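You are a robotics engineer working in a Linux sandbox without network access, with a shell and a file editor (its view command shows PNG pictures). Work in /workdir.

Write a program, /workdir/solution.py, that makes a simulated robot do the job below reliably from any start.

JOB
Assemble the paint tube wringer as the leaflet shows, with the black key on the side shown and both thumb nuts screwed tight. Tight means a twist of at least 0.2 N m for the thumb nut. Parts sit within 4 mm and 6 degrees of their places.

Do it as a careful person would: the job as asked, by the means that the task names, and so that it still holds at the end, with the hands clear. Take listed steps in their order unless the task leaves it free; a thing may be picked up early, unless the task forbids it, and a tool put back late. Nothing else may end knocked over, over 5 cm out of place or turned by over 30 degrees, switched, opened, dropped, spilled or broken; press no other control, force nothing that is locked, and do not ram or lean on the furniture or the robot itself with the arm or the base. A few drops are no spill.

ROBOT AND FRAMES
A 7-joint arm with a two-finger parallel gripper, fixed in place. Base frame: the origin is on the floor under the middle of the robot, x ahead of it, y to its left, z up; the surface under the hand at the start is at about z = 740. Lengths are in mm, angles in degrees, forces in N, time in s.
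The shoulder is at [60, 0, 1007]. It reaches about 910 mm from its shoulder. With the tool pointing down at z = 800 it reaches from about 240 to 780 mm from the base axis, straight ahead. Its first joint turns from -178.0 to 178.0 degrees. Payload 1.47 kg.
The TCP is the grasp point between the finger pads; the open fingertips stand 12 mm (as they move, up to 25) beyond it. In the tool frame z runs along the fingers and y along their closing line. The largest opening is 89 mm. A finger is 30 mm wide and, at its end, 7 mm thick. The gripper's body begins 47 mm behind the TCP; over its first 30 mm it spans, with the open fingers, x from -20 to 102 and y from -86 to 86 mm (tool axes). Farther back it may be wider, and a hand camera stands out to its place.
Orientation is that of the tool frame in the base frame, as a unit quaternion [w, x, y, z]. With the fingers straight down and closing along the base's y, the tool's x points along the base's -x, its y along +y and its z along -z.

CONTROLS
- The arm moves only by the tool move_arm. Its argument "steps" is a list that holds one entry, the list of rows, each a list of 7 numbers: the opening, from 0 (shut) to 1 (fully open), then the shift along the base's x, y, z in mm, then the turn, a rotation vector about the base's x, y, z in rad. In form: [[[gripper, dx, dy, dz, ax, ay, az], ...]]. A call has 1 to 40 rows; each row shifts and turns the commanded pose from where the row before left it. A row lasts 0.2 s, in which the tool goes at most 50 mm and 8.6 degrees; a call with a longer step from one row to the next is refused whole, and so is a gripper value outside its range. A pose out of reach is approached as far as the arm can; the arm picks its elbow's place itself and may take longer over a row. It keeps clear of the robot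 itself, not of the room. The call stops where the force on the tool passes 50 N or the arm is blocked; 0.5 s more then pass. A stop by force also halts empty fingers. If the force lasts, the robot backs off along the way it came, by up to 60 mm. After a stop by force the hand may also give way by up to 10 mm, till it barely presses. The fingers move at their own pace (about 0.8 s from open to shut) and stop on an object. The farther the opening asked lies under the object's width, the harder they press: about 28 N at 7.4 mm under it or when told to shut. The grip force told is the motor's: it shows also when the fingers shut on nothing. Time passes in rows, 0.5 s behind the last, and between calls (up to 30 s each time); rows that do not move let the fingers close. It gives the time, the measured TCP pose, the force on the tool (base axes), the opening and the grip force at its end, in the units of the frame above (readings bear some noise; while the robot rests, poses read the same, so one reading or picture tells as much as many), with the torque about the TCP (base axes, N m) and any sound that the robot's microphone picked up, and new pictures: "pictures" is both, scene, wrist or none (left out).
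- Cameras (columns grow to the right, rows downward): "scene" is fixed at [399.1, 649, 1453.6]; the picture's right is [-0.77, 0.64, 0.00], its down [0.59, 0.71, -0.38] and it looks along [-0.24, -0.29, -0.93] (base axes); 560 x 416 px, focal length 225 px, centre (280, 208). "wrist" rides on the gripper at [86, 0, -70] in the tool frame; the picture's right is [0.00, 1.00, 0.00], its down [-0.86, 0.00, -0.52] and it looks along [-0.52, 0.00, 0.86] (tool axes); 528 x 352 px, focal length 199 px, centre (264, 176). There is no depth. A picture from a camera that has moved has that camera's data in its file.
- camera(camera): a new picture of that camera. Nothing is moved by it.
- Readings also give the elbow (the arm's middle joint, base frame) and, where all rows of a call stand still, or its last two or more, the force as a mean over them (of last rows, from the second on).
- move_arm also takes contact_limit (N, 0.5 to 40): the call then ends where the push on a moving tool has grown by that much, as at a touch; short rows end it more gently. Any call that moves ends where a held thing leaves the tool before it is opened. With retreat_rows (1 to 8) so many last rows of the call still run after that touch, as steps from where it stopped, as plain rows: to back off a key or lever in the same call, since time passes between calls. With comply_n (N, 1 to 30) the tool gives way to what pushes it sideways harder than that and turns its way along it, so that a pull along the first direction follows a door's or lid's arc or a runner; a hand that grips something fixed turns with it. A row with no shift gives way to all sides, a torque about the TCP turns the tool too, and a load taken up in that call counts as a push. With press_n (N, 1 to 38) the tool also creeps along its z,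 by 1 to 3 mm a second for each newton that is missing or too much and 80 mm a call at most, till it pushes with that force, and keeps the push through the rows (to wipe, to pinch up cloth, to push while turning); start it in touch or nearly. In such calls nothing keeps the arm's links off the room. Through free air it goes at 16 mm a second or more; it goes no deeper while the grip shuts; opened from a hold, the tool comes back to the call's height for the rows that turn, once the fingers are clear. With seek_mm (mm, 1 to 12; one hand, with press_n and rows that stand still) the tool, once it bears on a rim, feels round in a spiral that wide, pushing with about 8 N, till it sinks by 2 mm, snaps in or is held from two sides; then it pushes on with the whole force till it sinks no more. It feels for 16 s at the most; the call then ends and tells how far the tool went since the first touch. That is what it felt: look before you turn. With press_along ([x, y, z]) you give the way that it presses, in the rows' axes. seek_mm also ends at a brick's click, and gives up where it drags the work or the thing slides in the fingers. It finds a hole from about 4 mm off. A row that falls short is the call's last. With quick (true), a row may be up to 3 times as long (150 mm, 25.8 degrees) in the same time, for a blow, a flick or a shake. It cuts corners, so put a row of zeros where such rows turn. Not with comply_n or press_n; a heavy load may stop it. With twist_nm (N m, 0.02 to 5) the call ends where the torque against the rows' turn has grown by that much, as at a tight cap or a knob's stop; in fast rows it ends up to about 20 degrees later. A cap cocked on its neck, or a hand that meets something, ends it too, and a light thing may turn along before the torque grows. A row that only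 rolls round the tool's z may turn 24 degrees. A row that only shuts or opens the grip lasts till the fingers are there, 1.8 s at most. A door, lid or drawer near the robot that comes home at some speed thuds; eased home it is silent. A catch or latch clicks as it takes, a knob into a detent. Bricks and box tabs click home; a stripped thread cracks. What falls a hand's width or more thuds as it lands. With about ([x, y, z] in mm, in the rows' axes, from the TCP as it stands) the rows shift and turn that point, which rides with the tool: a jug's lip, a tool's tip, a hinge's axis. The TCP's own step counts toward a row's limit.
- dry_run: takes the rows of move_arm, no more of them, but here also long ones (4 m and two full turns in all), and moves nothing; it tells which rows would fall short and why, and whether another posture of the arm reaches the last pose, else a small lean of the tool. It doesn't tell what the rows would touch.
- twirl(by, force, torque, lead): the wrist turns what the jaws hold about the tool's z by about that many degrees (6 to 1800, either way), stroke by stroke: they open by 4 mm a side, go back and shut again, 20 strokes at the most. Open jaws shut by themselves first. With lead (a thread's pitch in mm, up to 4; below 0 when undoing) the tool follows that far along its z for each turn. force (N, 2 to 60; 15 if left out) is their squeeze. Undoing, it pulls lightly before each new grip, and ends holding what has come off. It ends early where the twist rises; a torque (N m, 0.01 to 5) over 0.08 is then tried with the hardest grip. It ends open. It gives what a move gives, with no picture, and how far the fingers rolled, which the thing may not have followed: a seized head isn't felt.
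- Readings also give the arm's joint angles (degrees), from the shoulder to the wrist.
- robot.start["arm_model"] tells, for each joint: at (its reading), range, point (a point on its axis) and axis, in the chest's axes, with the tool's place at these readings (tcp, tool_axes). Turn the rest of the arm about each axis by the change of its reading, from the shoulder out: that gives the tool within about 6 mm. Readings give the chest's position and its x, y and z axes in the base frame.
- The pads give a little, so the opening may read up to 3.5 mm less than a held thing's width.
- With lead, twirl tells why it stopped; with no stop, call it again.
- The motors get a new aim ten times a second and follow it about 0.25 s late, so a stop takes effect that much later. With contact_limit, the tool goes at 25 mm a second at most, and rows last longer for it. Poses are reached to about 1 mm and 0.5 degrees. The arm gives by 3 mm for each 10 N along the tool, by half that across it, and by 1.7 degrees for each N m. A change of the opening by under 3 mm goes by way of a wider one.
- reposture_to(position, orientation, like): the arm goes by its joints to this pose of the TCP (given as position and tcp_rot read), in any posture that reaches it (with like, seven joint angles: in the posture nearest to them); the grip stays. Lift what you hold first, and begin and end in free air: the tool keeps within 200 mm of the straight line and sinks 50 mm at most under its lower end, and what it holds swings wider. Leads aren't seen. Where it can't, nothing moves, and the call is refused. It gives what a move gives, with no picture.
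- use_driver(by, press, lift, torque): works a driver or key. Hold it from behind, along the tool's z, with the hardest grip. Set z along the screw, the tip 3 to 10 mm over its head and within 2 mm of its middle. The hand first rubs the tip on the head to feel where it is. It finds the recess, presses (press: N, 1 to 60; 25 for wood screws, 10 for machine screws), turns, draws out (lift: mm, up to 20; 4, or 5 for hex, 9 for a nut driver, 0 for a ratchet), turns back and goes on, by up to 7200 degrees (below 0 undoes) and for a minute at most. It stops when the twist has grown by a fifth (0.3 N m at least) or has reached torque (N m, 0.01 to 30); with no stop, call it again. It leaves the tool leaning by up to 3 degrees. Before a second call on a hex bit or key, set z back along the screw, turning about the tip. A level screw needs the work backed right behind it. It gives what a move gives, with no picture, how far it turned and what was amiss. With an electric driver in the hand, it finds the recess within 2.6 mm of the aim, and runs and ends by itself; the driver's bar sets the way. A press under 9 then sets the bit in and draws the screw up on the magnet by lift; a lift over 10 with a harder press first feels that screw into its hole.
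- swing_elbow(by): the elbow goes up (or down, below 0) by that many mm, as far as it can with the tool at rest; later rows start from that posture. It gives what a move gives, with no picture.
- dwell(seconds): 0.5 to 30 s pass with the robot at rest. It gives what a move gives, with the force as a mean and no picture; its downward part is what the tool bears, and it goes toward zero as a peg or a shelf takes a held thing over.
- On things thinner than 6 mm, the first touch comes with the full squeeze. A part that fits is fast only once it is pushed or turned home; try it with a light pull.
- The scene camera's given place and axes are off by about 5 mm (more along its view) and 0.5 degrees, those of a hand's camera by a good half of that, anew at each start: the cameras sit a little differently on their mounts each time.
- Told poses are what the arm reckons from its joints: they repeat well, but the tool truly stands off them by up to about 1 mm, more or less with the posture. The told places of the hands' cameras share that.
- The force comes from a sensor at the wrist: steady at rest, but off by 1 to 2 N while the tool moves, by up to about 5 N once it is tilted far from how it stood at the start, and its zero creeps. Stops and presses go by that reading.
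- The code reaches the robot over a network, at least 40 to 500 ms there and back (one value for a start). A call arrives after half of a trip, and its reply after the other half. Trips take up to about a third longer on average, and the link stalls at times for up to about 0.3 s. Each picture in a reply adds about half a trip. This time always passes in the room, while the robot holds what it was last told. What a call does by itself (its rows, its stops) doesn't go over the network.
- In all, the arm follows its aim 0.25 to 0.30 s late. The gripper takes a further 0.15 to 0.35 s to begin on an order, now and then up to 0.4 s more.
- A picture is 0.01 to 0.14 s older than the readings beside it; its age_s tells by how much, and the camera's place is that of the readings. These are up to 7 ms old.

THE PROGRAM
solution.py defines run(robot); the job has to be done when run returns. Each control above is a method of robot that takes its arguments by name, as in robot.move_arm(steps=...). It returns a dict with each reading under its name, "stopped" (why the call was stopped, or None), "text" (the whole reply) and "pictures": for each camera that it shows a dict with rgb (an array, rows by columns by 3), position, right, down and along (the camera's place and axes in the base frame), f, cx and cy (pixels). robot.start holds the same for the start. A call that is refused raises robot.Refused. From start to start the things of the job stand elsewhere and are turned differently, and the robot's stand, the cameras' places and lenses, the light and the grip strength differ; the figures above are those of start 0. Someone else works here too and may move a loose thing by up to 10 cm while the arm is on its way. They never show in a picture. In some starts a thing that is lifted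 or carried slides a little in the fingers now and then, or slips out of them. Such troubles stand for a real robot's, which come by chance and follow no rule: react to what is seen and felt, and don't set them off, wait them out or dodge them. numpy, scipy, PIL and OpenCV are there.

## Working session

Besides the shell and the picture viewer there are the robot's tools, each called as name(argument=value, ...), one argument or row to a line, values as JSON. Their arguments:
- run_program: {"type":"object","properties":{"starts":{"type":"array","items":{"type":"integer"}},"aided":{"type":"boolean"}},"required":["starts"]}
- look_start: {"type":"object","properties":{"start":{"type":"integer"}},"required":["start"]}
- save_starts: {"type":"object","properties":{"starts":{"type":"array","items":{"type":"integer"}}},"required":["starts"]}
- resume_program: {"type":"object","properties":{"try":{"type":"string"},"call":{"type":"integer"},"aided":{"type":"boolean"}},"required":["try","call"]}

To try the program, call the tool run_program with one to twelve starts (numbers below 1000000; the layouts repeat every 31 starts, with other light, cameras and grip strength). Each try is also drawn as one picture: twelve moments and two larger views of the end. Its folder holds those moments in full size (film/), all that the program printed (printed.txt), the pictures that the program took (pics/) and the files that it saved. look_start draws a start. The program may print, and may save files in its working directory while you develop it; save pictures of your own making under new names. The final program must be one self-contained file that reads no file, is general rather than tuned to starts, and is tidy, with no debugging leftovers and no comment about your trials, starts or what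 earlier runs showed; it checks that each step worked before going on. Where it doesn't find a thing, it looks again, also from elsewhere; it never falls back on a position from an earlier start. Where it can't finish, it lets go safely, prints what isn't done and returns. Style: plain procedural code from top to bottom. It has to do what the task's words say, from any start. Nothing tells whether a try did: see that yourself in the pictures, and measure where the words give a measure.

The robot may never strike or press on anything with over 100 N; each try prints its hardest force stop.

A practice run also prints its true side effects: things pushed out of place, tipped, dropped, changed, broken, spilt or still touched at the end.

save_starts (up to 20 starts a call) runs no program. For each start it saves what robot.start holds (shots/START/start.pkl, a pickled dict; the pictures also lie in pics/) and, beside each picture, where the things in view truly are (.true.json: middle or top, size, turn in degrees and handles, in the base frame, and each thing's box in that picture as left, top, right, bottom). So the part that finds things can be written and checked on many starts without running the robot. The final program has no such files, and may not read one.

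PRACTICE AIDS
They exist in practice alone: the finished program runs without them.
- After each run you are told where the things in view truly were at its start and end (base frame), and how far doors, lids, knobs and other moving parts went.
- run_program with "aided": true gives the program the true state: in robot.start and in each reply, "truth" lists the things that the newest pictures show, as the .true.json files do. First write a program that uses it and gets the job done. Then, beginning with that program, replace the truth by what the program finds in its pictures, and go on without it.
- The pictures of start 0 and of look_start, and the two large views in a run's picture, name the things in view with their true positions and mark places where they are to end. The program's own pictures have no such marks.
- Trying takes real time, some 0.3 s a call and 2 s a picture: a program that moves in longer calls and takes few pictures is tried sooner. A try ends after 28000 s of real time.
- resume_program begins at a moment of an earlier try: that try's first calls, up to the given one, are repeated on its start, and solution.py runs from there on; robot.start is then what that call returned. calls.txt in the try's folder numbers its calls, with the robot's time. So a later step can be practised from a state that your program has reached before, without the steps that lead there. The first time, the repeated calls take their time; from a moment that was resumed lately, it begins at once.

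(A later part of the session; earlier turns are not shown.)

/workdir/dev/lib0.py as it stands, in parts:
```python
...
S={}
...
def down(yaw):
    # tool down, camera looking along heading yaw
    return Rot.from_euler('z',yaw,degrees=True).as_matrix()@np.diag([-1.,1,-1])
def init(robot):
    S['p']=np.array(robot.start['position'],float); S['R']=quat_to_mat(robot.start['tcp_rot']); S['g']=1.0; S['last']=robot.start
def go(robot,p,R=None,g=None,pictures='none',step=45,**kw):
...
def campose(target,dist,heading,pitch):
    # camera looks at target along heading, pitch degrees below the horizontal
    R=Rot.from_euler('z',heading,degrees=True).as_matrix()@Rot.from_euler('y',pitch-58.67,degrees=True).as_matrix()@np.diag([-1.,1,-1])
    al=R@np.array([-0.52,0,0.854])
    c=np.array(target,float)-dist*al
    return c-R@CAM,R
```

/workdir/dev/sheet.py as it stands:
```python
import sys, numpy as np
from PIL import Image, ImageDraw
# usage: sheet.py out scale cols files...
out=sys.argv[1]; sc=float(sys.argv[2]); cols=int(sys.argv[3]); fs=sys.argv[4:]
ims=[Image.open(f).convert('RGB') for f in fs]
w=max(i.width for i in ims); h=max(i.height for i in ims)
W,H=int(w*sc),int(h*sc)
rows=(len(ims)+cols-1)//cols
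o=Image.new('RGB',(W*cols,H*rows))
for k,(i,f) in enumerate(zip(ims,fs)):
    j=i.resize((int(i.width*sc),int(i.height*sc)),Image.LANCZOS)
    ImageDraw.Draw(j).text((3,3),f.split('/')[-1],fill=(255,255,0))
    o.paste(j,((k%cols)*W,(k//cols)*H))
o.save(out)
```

View /workdir/dev/m12.png

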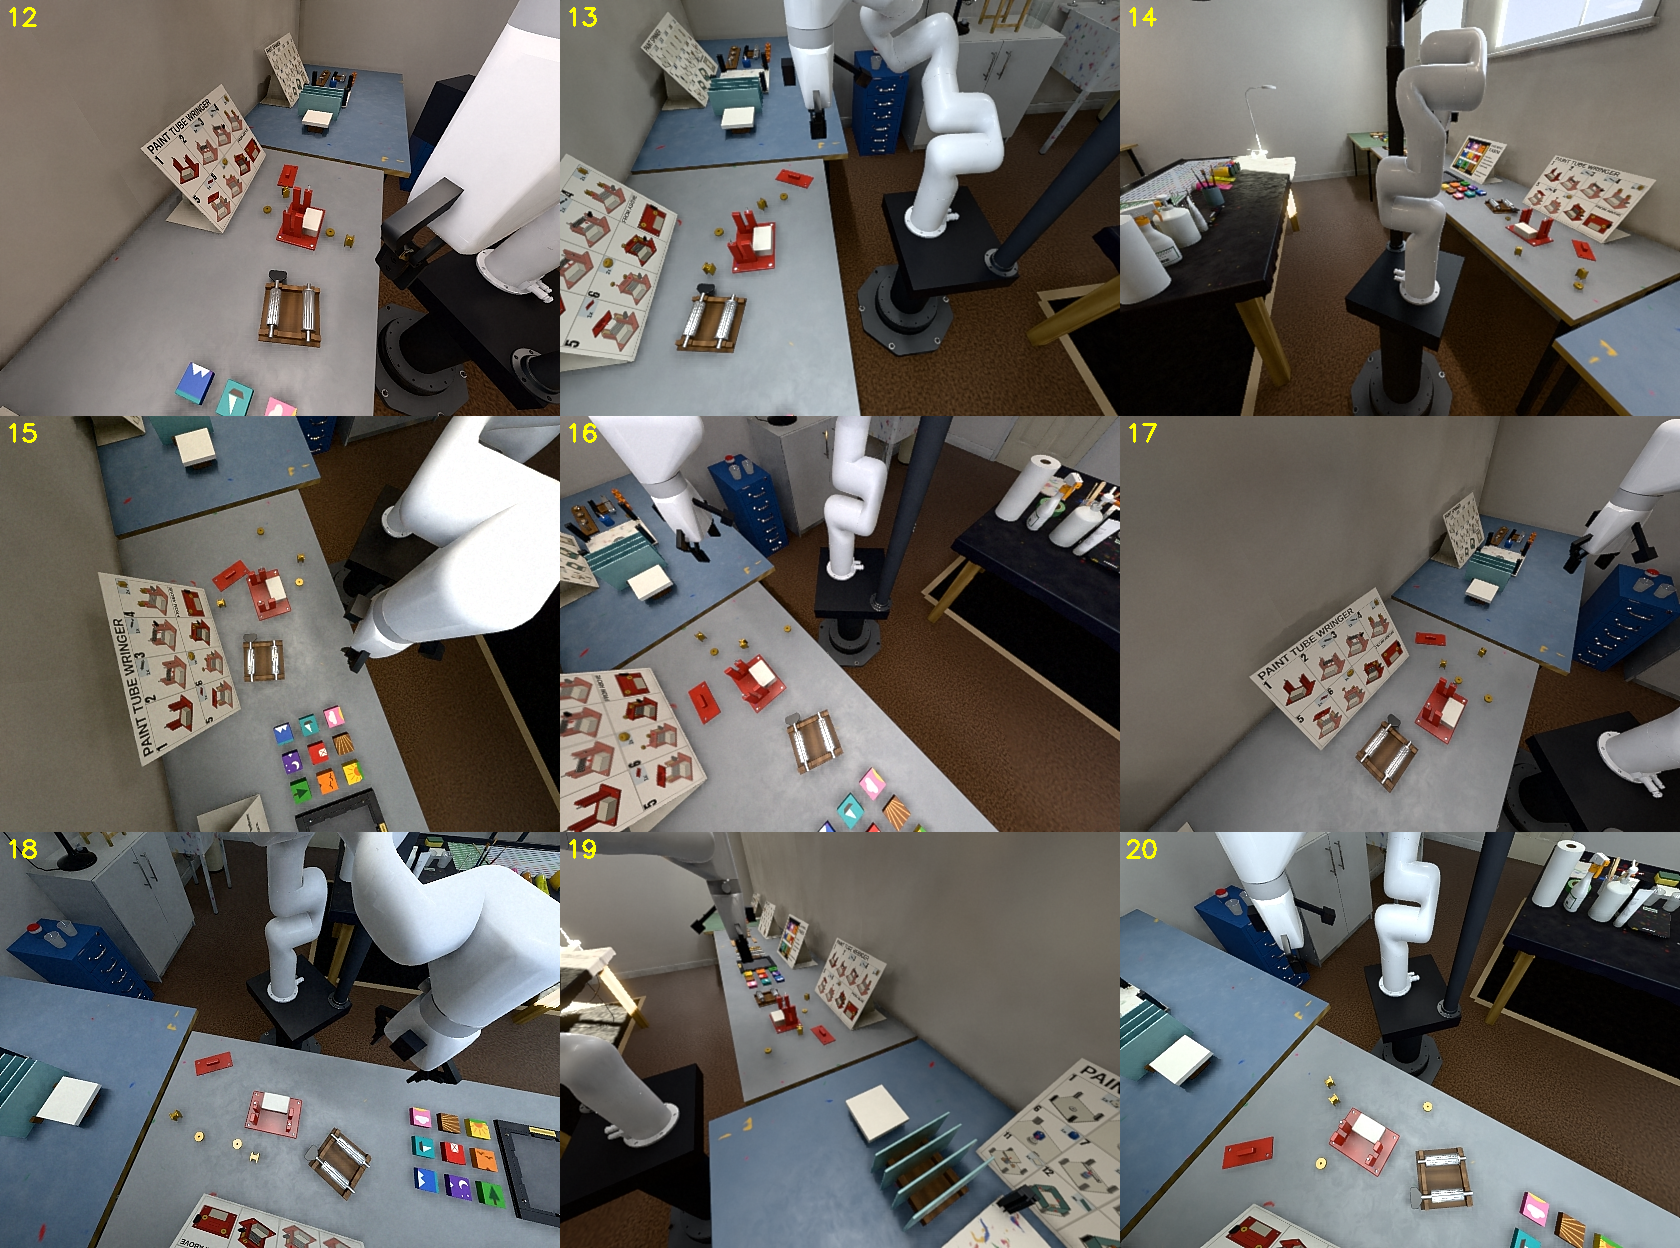

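View /workdir/dev/m21.png

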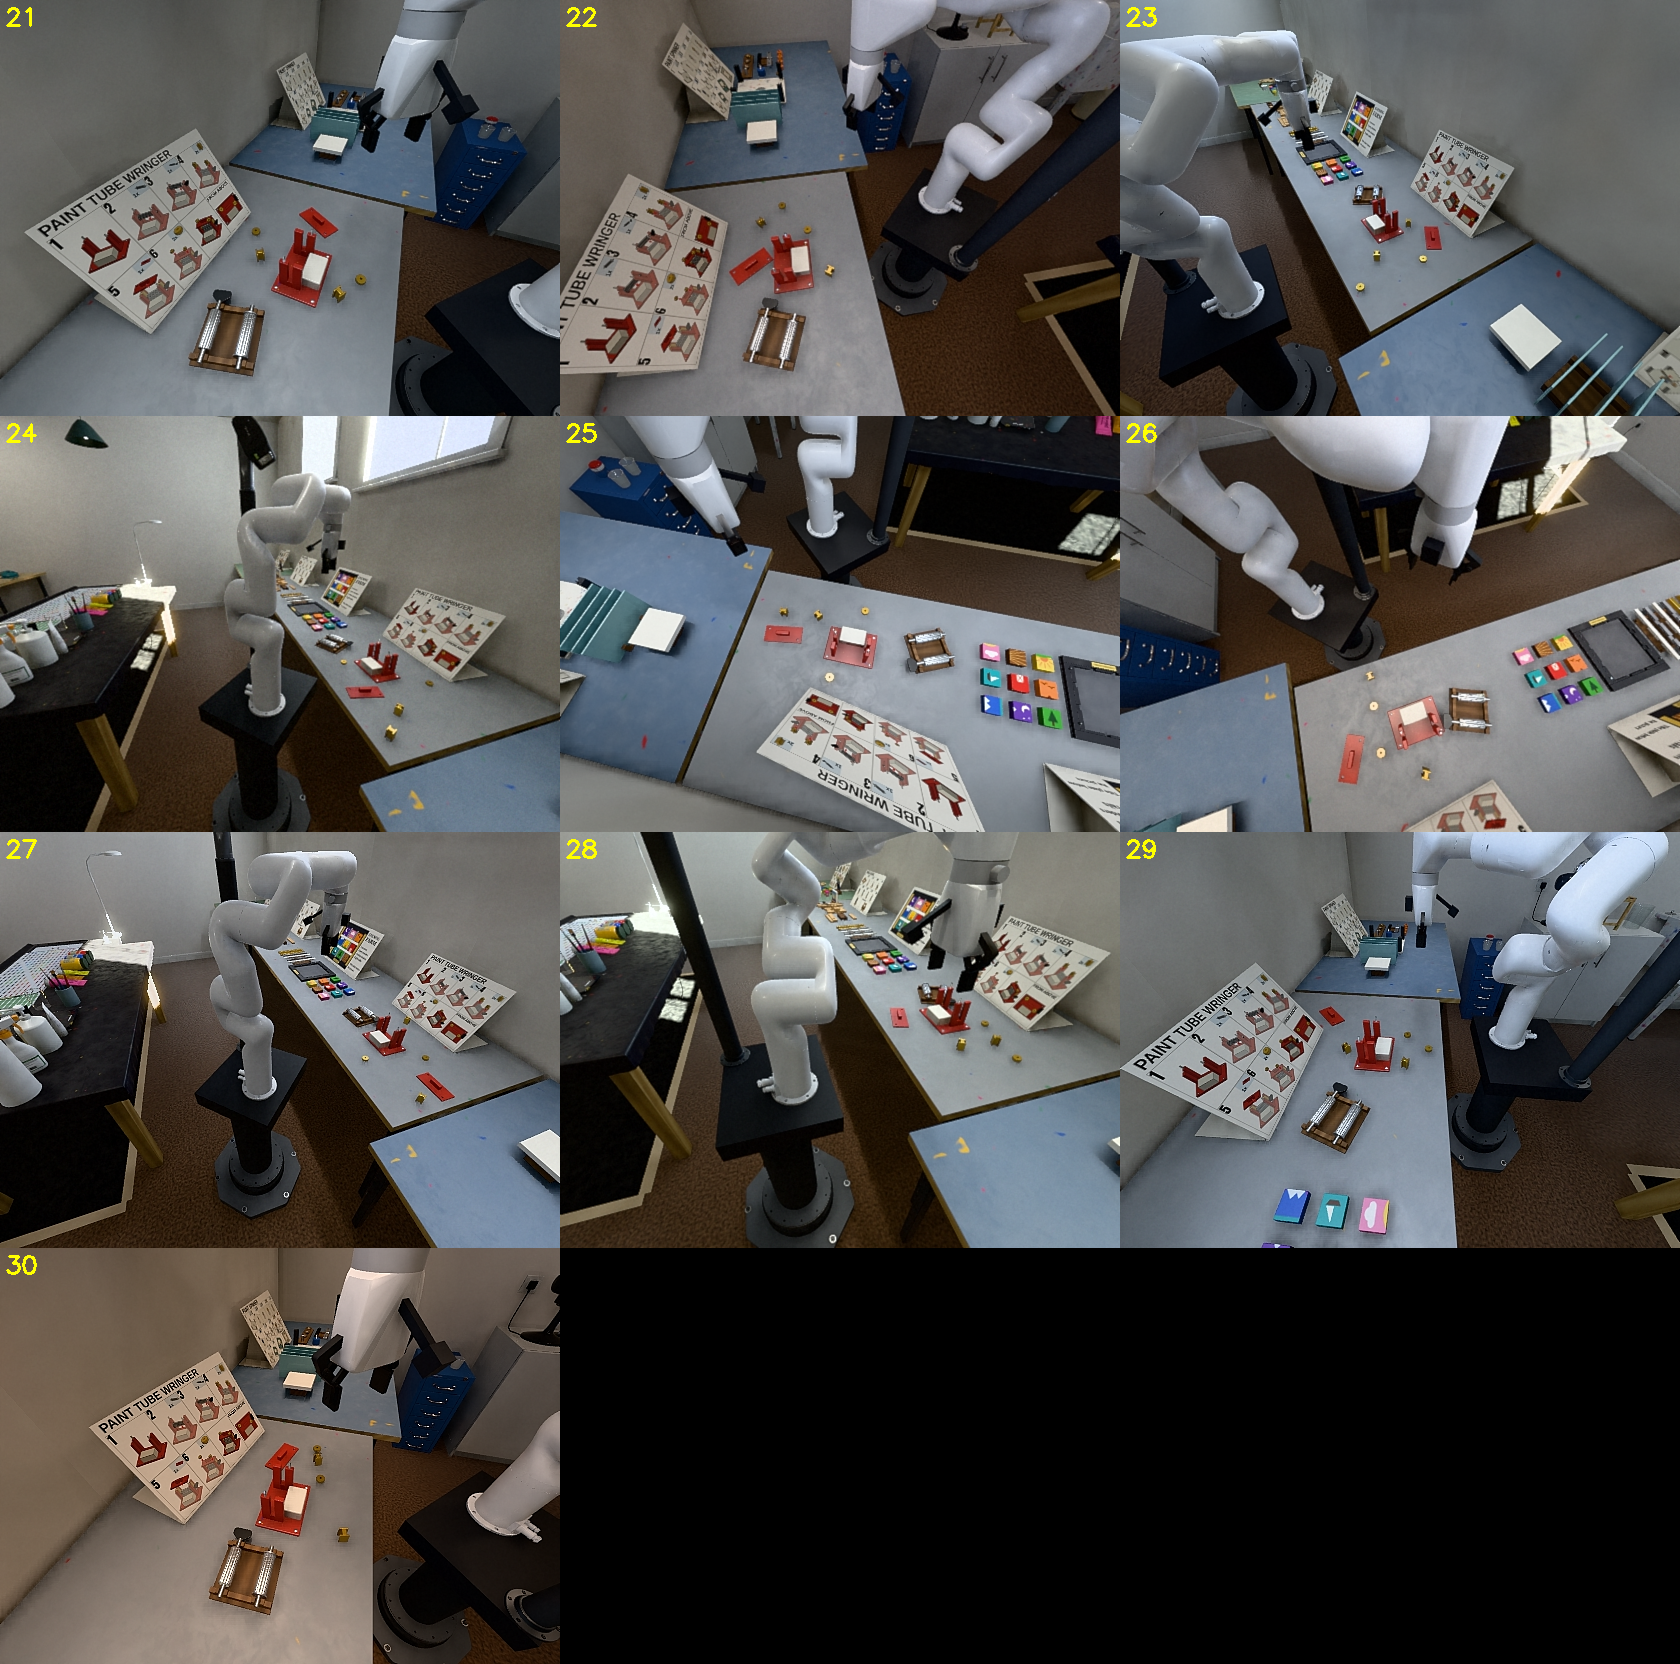

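```bash
cd /workdir && python3 - <<'E'
import json, numpy as np, pickle
for s in range(31):
    th=json.load(open(f'shots/{s}/pics/000_scene.true.json'))['things']
    o=[]
    for t in th:
        if 'canvas' in t['name'] or t['name'] in('leaflet','roller cradle'): continue
        c=np.array(t['centre'])[:2]-[60,0]
        az=np.degrees(np.arctan2(c[1],c[0]))
        o.append(f"{t['name'][:3]} {np.hypot(*c):.0f}/{az:.0f}"+(f"/{(t['yaw']-az)%180:.0f}" if t['name'][:3] in('rim','key','bri','bea') else ''))
    print(s,' '.join(o))
d=pickle.load(open('shots/5/start.pkl','rb')); print(d['arm_model'])
E
```

```text
0 rim 436/75/44 key 484/67/52 bea 590/42/17 bea 509/9/137 bri 505/19/35 thu 634/36 thu 368/19
1 rim 767/76/62 key 829/73/65 bea 499/65/150 bea 720/64/114 bri 682/44/143 thu 488/58 thu 574/57
2 rim 438/84/55 key 495/78/61 bea 466/27/91 bea 611/54/68 bri 494/39/175 thu 355/36 thu 593/44
3 rim 478/87/36 key 516/80/43 bea 574/29/50 bea 657/65/11 bri 414/31/137 thu 632/50 thu 366/68
4 rim 498/84/32 key 532/77/39 bea 537/30/81 bea 363/53/117 bri 604/24/7 thu 511/35 thu 412/39
5 rim 616/83/73 key 686/80/76 bea 593/60/162 bea 472/46/103 bri 469/34/62 thu 440/52 thu 590/54
6 rim 663/35/19 key 680/28/26 bea 433/9/74 bea 477/-4/29 bri 590/-13/91 thu 660/15 thu 676/5
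7 rim 670/78/97 key 747/78/97 bea 499/47/0 bea 695/58/179 bri 580/41/89 thu 535/77 thu 444/38
8 rim 596/76/77 key 668/73/80 bea 589/31/126 bea 436/40/51 bri 675/42/8 thu 770/55 thu 415/57
9 rim 587/74/90 key 664/73/91 bea 491/56/53 bea 803/53/132 bri 516/28/108 thu 749/54 thu 548/41
10 rim 613/83/21 key 633/76/28 bea 608/46/159 bea 523/68/153 bri 693/37/26 thu 739/51 thu 521/38
11 rim 640/81/32 key 672/75/38 bea 505/31/48 bea 495/60/48 bri 722/42/2 thu 764/52 thu 600/44
12 rim 531/75/73 key 601/72/76 bea 398/51/177 bea 631/37/132 bri 676/28/113 thu 452/48 thu 658/45
13 rim 618/23/57 key 677/18/62 bea 518/-14/65 bea 641/8/154 bri 466/-31/3 thu 462/-20 thu 629/-3
14 rim 730/76/43 key 774/71/48 bea 432/48/136 bea 555/30/97 bri 701/41/48 thu 648/68 thu 510/25
15 rim 674/75/46 key 722/70/51 bea 393/49/161 bea 706/53/169 bri 644/46/19 thu 508/32 thu 438/60
16 rim 647/88/27 key 674/81/34 bea 607/35/15 bea 501/48/63 bri 705/53/78 thu 360/58 thu 592/43
17 rim 644/80/50 key 696/75/55 bea 559/46/12 bea 471/31/89 bri 663/38/33 thu 488/50 thu 379/52
18 rim 621/74/31 key 655/67/38 bea 616/49/83 bea 597/23/160 bri 405/20/143 thu 610/32 thu 594/43
19 rim 700/54/38 key 740/49/43 bea 542/22/49 bea 784/36/4 bri 602/14/81 thu 384/23 thu 674/31
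20 rim 638/86/83 key 712/84/85 bea 458/50/150 bea 499/55/151 bri 719/42/134 thu 659/58 thu 496/86
21 rim 675/73/77 key 747/71/79 bea 463/64/129 bea 673/55/26 bri 559/38/155 thu 407/57 thu 716/49
22 rim 671/79/36 key 709/73/42 bea 477/71/29 bea 634/45/43 bri 680/58/19 thu 484/51 thu 565/39
23 rim 619/31/29 key 649/24/36 bea 614/2/146 bea 430/-9/68 bri 662/-7/66 thu 581/-16 thu 357/-25
24 rim 479/83/82 key 553/80/85 bea 387/9/149 bea 431/23/52 bri 359/38/174 thu 407/66 thu 624/38
25 rim 612/93/66 key 677/89/70 bea 416/57/38 bea 420/41/100 bri 492/44/100 thu 624/61 thu 427/79
26 rim 701/86/25 key 725/80/31 bea 392/70/159 bea 718/65/126 bri 573/50/149 thu 475/64 thu 600/58
27 rim 622/70/70 key 690/67/73 bea 562/20/142 bea 802/56/13 bri 641/26/109 thu 446/44 thu 687/38
28 rim 688/30/39 key 728/25/44 bea 531/2/52 bea 651/1/148 bri 478/29/43 thu 664/-7 thu 698/8
29 rim 627/38/35 key 664/32/41 bea 404/25/138 bea 585/12/128 bri 692/-5/139 thu 305/18 thu 369/5
30 rim 615/75/62 key 678/71/66 bea 416/69/81 bea 481/37/126 bri 594/39/80 thu 458/46 thu 502/31
{'at': [74.21, -47.8, -38.36, 123.86, -27.53, 96.23, -137.03], 'range': [[-175.0, 175.0], [-116.0, 118.0], [-175.0, 175.0], [-3.0, 181.0], [-175.0, 175.0], [-95.0, 178.0], [-175.0, 175.0]], 'point': [[60.0, 0.0, 0.0], [60.0, 0.0, 0.0], [0.9, -208.9, 196.8], [39.8, -191.1, 227.3], [307.9, 9.7, 332.6], [307.9, 9.7, 332.6], [363.4, 61.5, 235.6]], 'axis': [[0.0, 0.0, 1.0], [-0.9622, 0.2722, 0.0], [-0.2016, -0.7129, 0.6717], [-0.641, 0.6146, 0.4598], [0.7273, 0.6778, 0.1081], [-0.6818, 0.7315, 0.0003], [-0.0006, -0.0001, -1.0]], 'slides': [False, False, False, False, False, False, False], 'tcp': [363.4, 61.5, 85.8], 'tool_axes': [[-1.0, -0.0002, 0.0006], [-0.0002, 1.0, -0.0001], [-0.0006, -0.0001, -1.0]]}
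```

```bash
cd /workdir
cat > dev/geo.py <<'E'
import numpy as np, json, pickle
from PIL import Image
def load(path):
    c=json.load(open(path.replace('.png','.json')))
    c={k:(np.array(v) if isinstance(v,list) else v) for k,v in c.items()}
    c['rgb']=np.array(Image.open(path).convert('RGB')); return c
def ray(c,u,v):
    d=c['along']+c['right']*(u-c['cx'])/c['f']+c['down']*(v-c['cy'])/c['f']; return d/np.linalg.norm(d)
def onz(c,u,v,z):
    d=ray(c,u,v); return c['position']+d*(z-c['position'][2])/d[2]
def proj(c,P):
    d=np.asarray(P,float)-c['position']; z=d@c['along']
    return np.stack([c['cx']+c['f']*(d@c['right'])/z,c['cy']+c['f']*(d@c['down'])/z],-1)
def tri(obs):
    A=np.zeros((3,3));b=np.zeros(3)
    for c,u,v in obs:
        d=ray(c,u,v); M=np.eye(3)-np.outer(d,d); A+=M; b+=M@c['position']
    return np.linalg.solve(A,b)
E
python3 - <<'E'
import sys; sys.path.insert(0,'/workdir/dev')
from geo import *
P='/workdir/runs/004_start0/pics/'
c={k:load(P+f'{k:03d}_wrist.png') for k in (12,14,15,16,18)}
s=1.8
def o(k,x,y,ox,oy): return (c[k],(x-ox)/s,(y-oy)/s)
np.set_printoptions(precision=1,suppress=True)
print('stud R',tri([o(12,430,408,0,0),o(14,1370,502,950,0),o(15,505,1139,0,633),o(16,1510,1116,950,633)]))
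print('stud L',tri([o(12,602,458,0,0),o(14,1578,535,950,0),o(15,743,1044,0,633),o(16,1657,903,950,633)]))
print('screw FR',tri([o(12,419,307,0,0),o(14,1354,298,950,0),o(15,426,979,0,633),o(16,1413,996,950,633)]))
print('screw FL',tri([o(12,579,298,0,0),o(14,1565,289,950,0),o(15,555,811,0,633),o(16,1397,791,950,633)]))
print('screw BL',tri([o(15,668,902,0,633),o(16,1575,781,950,633)]))
E
```

```text
stud R [464.1 286.3 859.1]
stud L [418.9 383.1 858.8]
screw FR [445.3 240.  747.2]
screw FL [347.1 338.9 746. ]
screw BL [412.8 405.4 748.6]
```

```bash
cd /workdir && cat dev/lib0.py > solution.py; cat >> solution.py <<'E'
def view(robot,t,dist,h,pitch,pic='wrist',zsafe=905):
    p,R=campose(t,dist,h,pitch)
    # turn in stages, high up
    if S['p'][2]<zsafe: go(robot,[*S['p'][:2],zsafe])
    while abs(h-S['h'])>100:
        S['h']+=np.sign(h-S['h'])*90
        go(robot,[*S['p'][:2],max(zsafe,S['p'][2])],down(S['h']))
    S['h']=h
    if p[2]<zsafe: go(robot,[p[0],p[1],zsafe],R)
    return go(robot,p,R,pictures=pic)
def run(robot):
    init(robot); S['h']=0
    F=np.array([435,328,800.])
    go(robot,[400,300,1000])
    for h in (20,-45,-90,-135,-180,-225,-280):
        # tool vertical, camera straight above / offset
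        R=down(h); d=np.array([np.cos(np.radians(h)),np.sin(np.radians(h)),0])
        p,_=campose(F,215,h,58.67); p[2]=895
        if abs(h-S['h'])>100: pass
        S['h']=h
        go(robot,p,R,pictures='both' if h in(-45,-135) else 'wrist')
        go(robot,[*(F+d*45)[:2],895],R,pictures='wrist')
    # small parts
    for t,hs in (([563,80,756],(-304,-259,-214,-124)),([408,120,747],(-124,-34)),([536,168,752],(-36,-126,-216))):
        for h in hs:
            view(robot,np.array(t,float),125,h,62 if t[2]!=752 else 70)
    for t,hs in (([175,421,767],(-241,-151,-61)),([248,446,767],(-61,29,-151))):
        for h in hs:
            view(robot,np.array(t,float),150,h,65)
E
```

```text
(no output)
```

run_program(
  starts=[0],
)

```text
start 0: the program ran to its end; ended at 125 s after 61 calls; force stops 0; side effects: none; picture: runs/005_start0/film.png
truly, at the start (base frame, mm): rimmed roller middle [175.0, 421.0, 767.0], turned -61.0 degrees; key roller middle [248.0, 446.0, 767.0], turned -61.0 degrees; bearing block middle [500.0, 393.0, 756.0], turned 59.0 degrees; bearing block middle [563.0, 80.0, 756.0], turned 146.0 degrees; bridge plate middle [536.0, 168.0, 752.0], turned -126.0 degrees; thumb nut middle [575.0, 369.0, 747.0], turned 88.0 degrees; thumb nut middle [408.0, 120.0, 747.0], turned -71.0 degrees; roller cradle middle [208.0, 439.0, 754.0], turned -61.0 degrees; leaflet middle [667.0, 516.0, 873.0], turned -48.0 degrees
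truly, at the end (base frame, mm): rimmed roller middle [175.0, 421.0, 767.0], turned -61.0 degrees; key roller middle [248.0, 446.0, 767.0], turned -61.0 degrees; bearing block middle [500.0, 393.0, 756.0], turned 59.0 degrees; bearing block middle [563.0, 80.0, 756.0], turned 146.0 degrees; bridge plate middle [536.0, 168.0, 752.0], turned -126.0 degrees; thumb nut middle [575.0, 369.0, 747.0], turned 88.0 degrees; thumb nut middle [408.0, 120.0, 747.0], turned -71.0 degrees; roller cradle middle [208.0, 439.0, 754.0], turned -61.0 degrees; cloud canvas middle [64.0, 581.0, 751.0], turned -45.0 degrees; lake canvas middle [122.0, 639.0, 751.0], turned 45.0 degrees; mountain canvas middle [180.0, 697.0, 751.0], turned -135.0 degrees; field canvas middle [6.0, 639.0, 751.0], turned -135.0 degrees; barn canvas middle [64.0, 697.0, 751.0], turned -45.0 degrees; moon canvas middle [122.0, 755.0, 751.0], turned 45.0 degrees; sun canvas middle [-52.0, 697.0, 751.0], turned -45.0 degrees; bird canvas middle [6.0, 755.0, 751.0], turned 135.0 degrees
1.9, 24.9, 70.3, -145.7] [0.1, -0.1, -0.8]
[520. 146. 905.] [519.6, 145.3, 905.1] [69.7, 1.8, -54.8, 129.1, 13.3, 41.7, -48.0] [0.4, -0.6, -0.2]
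[520. 146. 784.] [519.7, 144.6, 783.2] [58.9, 22.4, -41.8, 131.1, 46.0, 30.0, -73.2] [0.7, -0.6, -0.2]
[520. 146. 905.] [519.0, 144.9, 905.1] [73.7, 1.9, -58.8, 129.2, 13.1, 41.7, -48.0] [0.6, -0.8, -0.4]
[514. 184. 905.] [513.1, 183.0, 904.9] [82.5, 7.7, -58.2, 124.7, -4.7, 45.7, 64.0] [0.2, -0.2, 0.1]
[514. 184. 784.] [513.1, 182.7, 783.2] [69.0, 25.2, -43.3, 129.4, 14.4, 27.5, 52.6] [0.4, -0.1, 0.2]
[514. 184. 905.] [513.0, 183.0, 904.1] [80.9, 7.5, -56.5, 124.8, -5.2, 45.6, 64.3] [0.2, 0.2, 0.2]
[168. 434. 905.] [168.3, 432.3, 904.6] [106.2, 3.8, -28.8, 122.9, -2.8, 58.9, 139.7] [0.3, 0.0, 0.1]
[168. 434. 824.] [168.5, 432.1, 823.9] [108.8, 13.0, -31.8, 128.1, 3.8, 45.7, 135.9] [0.1, -0.2, 0.1]
[168. 434. 905.] [168.3, 432.1, 905.3] [109.3, 3.6, -32.0, 123.1, -2.6, 58.6, 140.1] [0.2, -0.1, 0.0]
[162. 414. 905.] [162.3, 412.9, 905.0] [112.4, -7.9, -33.8, 136.1, -12.8, 47.1, 58.3] [0.3, -0.3, 0.0]
[162. 414. 824.] [162.6, 412.5, 824.0] [110.8, 3.7, -33.1, 141.1, -5.5, 31.8, 53.5] [0.3, -0.4, 0.1]
[162. 414. 905.] [162.8, 412.6, 905.0] [109.5, -7.7, -31.0, 136.1, -12.2, 47.0, 57.8] [0.3, -0.3, 0.0]
[182. 408. 905.] [181.2, 407.2, 904.9] [122.9, -10.9, -50.4, 136.7, -5.6, 45.9, -42.5] [0.3, -0.3, -0.4]
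[182. 408. 824.] [182.1, 406.6, 823.8] [124.1, 5.0, -51.8, 140.9, 16.0, 32.7, -59.5] [0.2, -0.2, -0.2]
[182. 408. 905.] [182.0, 407.1, 905.4] [126.3, -11.5, -53.8, 136.4, -6.4, 46.3, -41.9] [0.1, -0.5, -0.1]
[255. 433. 905.] [254.3, 432.4, 905.1] [124.3, 5.6, -61.5, 125.4, 13.4, 49.3, -64.2] [0.2, -0.3, 0.0]
[255. 433. 824.] [254.9, 431.4, 823.5] [116.9, 19.1, -53.6, 128.7, 32.3, 40.6, -78.5] [0.2, -0.2, -0.1]
[255. 433. 905.] [255.0, 431.9, 905.1] [124.4, 5.5, -61.6, 125.4, 13.4, 49.3, -64.3] [0.3, -0.3, -0.2]
[261. 453. 905.] [260.3, 450.8, 905.3] [107.1, 16.7, -46.4, 111.4, 17.3, 63.4, -156.1] [0.2, 0.1, -0.1]
[261. 453. 824.] [260.5, 451.1, 823.3] [103.9, 25.2, -42.3, 115.7, 25.6, 53.4, -162.1] [0.2, 0.1, 0.0]
[261. 453. 905.] [260.8, 451.5, 905.5] [108.6, 17.2, -48.1, 111.2, 18.1, 63.7, -156.7] [0.2, 0.2, 0.1]
[261. 453. 905.] [260.4, 451.4, 904.5] [126.4, 18.3, -64.8, 116.8, 20.1, 56.8, -67.5] [0.4, -0.3, 0.2]
[235. 439. 905.] [235.6, 436.8, 905.2] [153.6, 32.4, -90.9, 125.6, 36.1, 54.8, 13.9] [0.6, -0.3, 0.2]
[235. 439. 824.] [235.6, 436.3, 824.1] [141.5, 34.2, -73.8, 129.5, 43.8, 43.4, 9.8] [0.3, -0.1, 0.3]
```

```bash
cd /workdir && P=runs/005_start0/pics; ls $P/*.png | xargs -n1 basename | tr '\n' ' '; head -18 runs/005_start0/printed.txt; F=($(ls $P/*_wrist.png)); python3 dev/sheet.py dev/a.png 1.2 3 ${F[@]:1:12}; python3 dev/sheet.py dev/b.png 1.2 3 ${F[@]:15:15}
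```

```text
000_scene.png 000_wrist.png 002_wrist.png 003_wrist.png 005_scene.png 005_wrist.png 006_wrist.png 007_wrist.png 008_wrist.png 010_scene.png 010_wrist.png 011_wrist.png 012_wrist.png 013_wrist.png 015_wrist.png 016_wrist.png 017_wrist.png 019_wrist.png 023_wrist.png 027_wrist.png 031_wrist.png 035_wrist.png 039_wrist.png 043_wrist.png 047_wrist.png 051_wrist.png 055_wrist.png 059_wrist.png 063_wrist.png 067_wrist.png 070_wrist.png 074_wrist.png 080_wrist.png [ 400.  300. 1000.] [400.1, 299.3, 999.6] [44.6, -4.4, -3.1, 116.4, -0.4, 67.8, -138.5] [0.2, 0.1, 0.0]
[411. 319. 895.] [410.9, 318.5, 895.2] [44.3, 5.6, -2.1, 122.7, 0.2, 51.6, -157.7] [0.4, -0.1, -0.2]
[477. 343. 895.] [477.7, 343.0, 894.3] [41.7, 17.5, -2.5, 107.0, 0.8, 55.5, -161.0] [0.4, -0.1, -0.3]
[417. 346. 895.] [417.5, 345.5, 894.8] [49.6, 9.9, -5.7, 117.3, 1.1, 52.9, -91.9] [0.5, 0.0, -0.1]
[467. 296. 895.] [467.5, 295.4, 895.2] [48.5, 11.1, -13.2, 115.9, 3.0, 53.4, -101.4] [0.2, 0.1, 0.0]
[435. 354. 895.] [435.6, 353.5, 895.4] [55.7, 13.4, -13.2, 112.9, 3.6, 54.2, -49.4] [0.3, -0.1, 0.0]
[435. 283. 895.] [435.6, 282.3, 894.6] [52.0, 5.1, -15.3, 123.6, 1.7, 51.4, -54.4] [0.1, 0.2, -0.1]
[453. 346. 895.] [453.6, 346.0, 894.9] [58.6, 15.3, -18.7, 110.8, 6.1, 54.9, -7.8] [0.1, 0.1, -0.2]
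[403. 296. 895.] [403.4, 295.4, 894.7] [59.6, 2.2, -19.0, 127.1, 1.1, 50.9, -5.0] [0.4, 0.0, -0.2]
[461. 328. 895.] [461.2, 327.5, 895.1] [58.7, 14.4, -20.9, 112.2, 6.4, 54.6, 34.6] [0.4, 0.0, -0.3]
[390. 328. 895.] [390.4, 327.3, 894.5] [63.0, 4.3, -18.5, 124.7, 1.8, 51.3, 43.3] [0.3, 0.2, 0.3]
[453. 310. 895.] [453.7, 309.6, 895.0] [64.0, 11.7, -27.2, 116.4, 6.8, 53.5, 78.1] [0.3, 0.0, 0.0]
[403. 360. 895.] [403.3, 359.5, 895.1] [68.9, 10.6, -23.7, 117.4, 5.5, 53.1, 87.1] [0.3, 0.1, -0.2]
[431. 303. 895.] [430.4, 302.1, 895.2] [68.0, 7.4, -29.6, 121.6, 4.6, 52.1, 136.0] [0.2, 0.3, -0.2]
[443. 372. 895.] [442.4, 372.3, 895.0] [68.0, 18.0, -26.0, 108.3, 9.3, 55.9, 137.9] [0.5, 0.1, -0.2]
[443. 372. 905.] [443.0, 372.0, 905.1] [68.0, 17.2, -26.2, 107.6, 8.9, 57.3, 138.2] [0.3, 0.2, -0.1]
[576.  99. 905.] [575.6, 98.9, 904.9] [48.0, 19.9, -40.4, 106.9, 12.0, 60.6, 126.6] [0.1, 0.3, -0.2]
[576.  99. 791.] [575.6, 99.1, 791.1] [44.9, 31.5, -36.1, 112.1, 22.0, 46.3, 120.9] [0.3, 0.2, -0.1]
```

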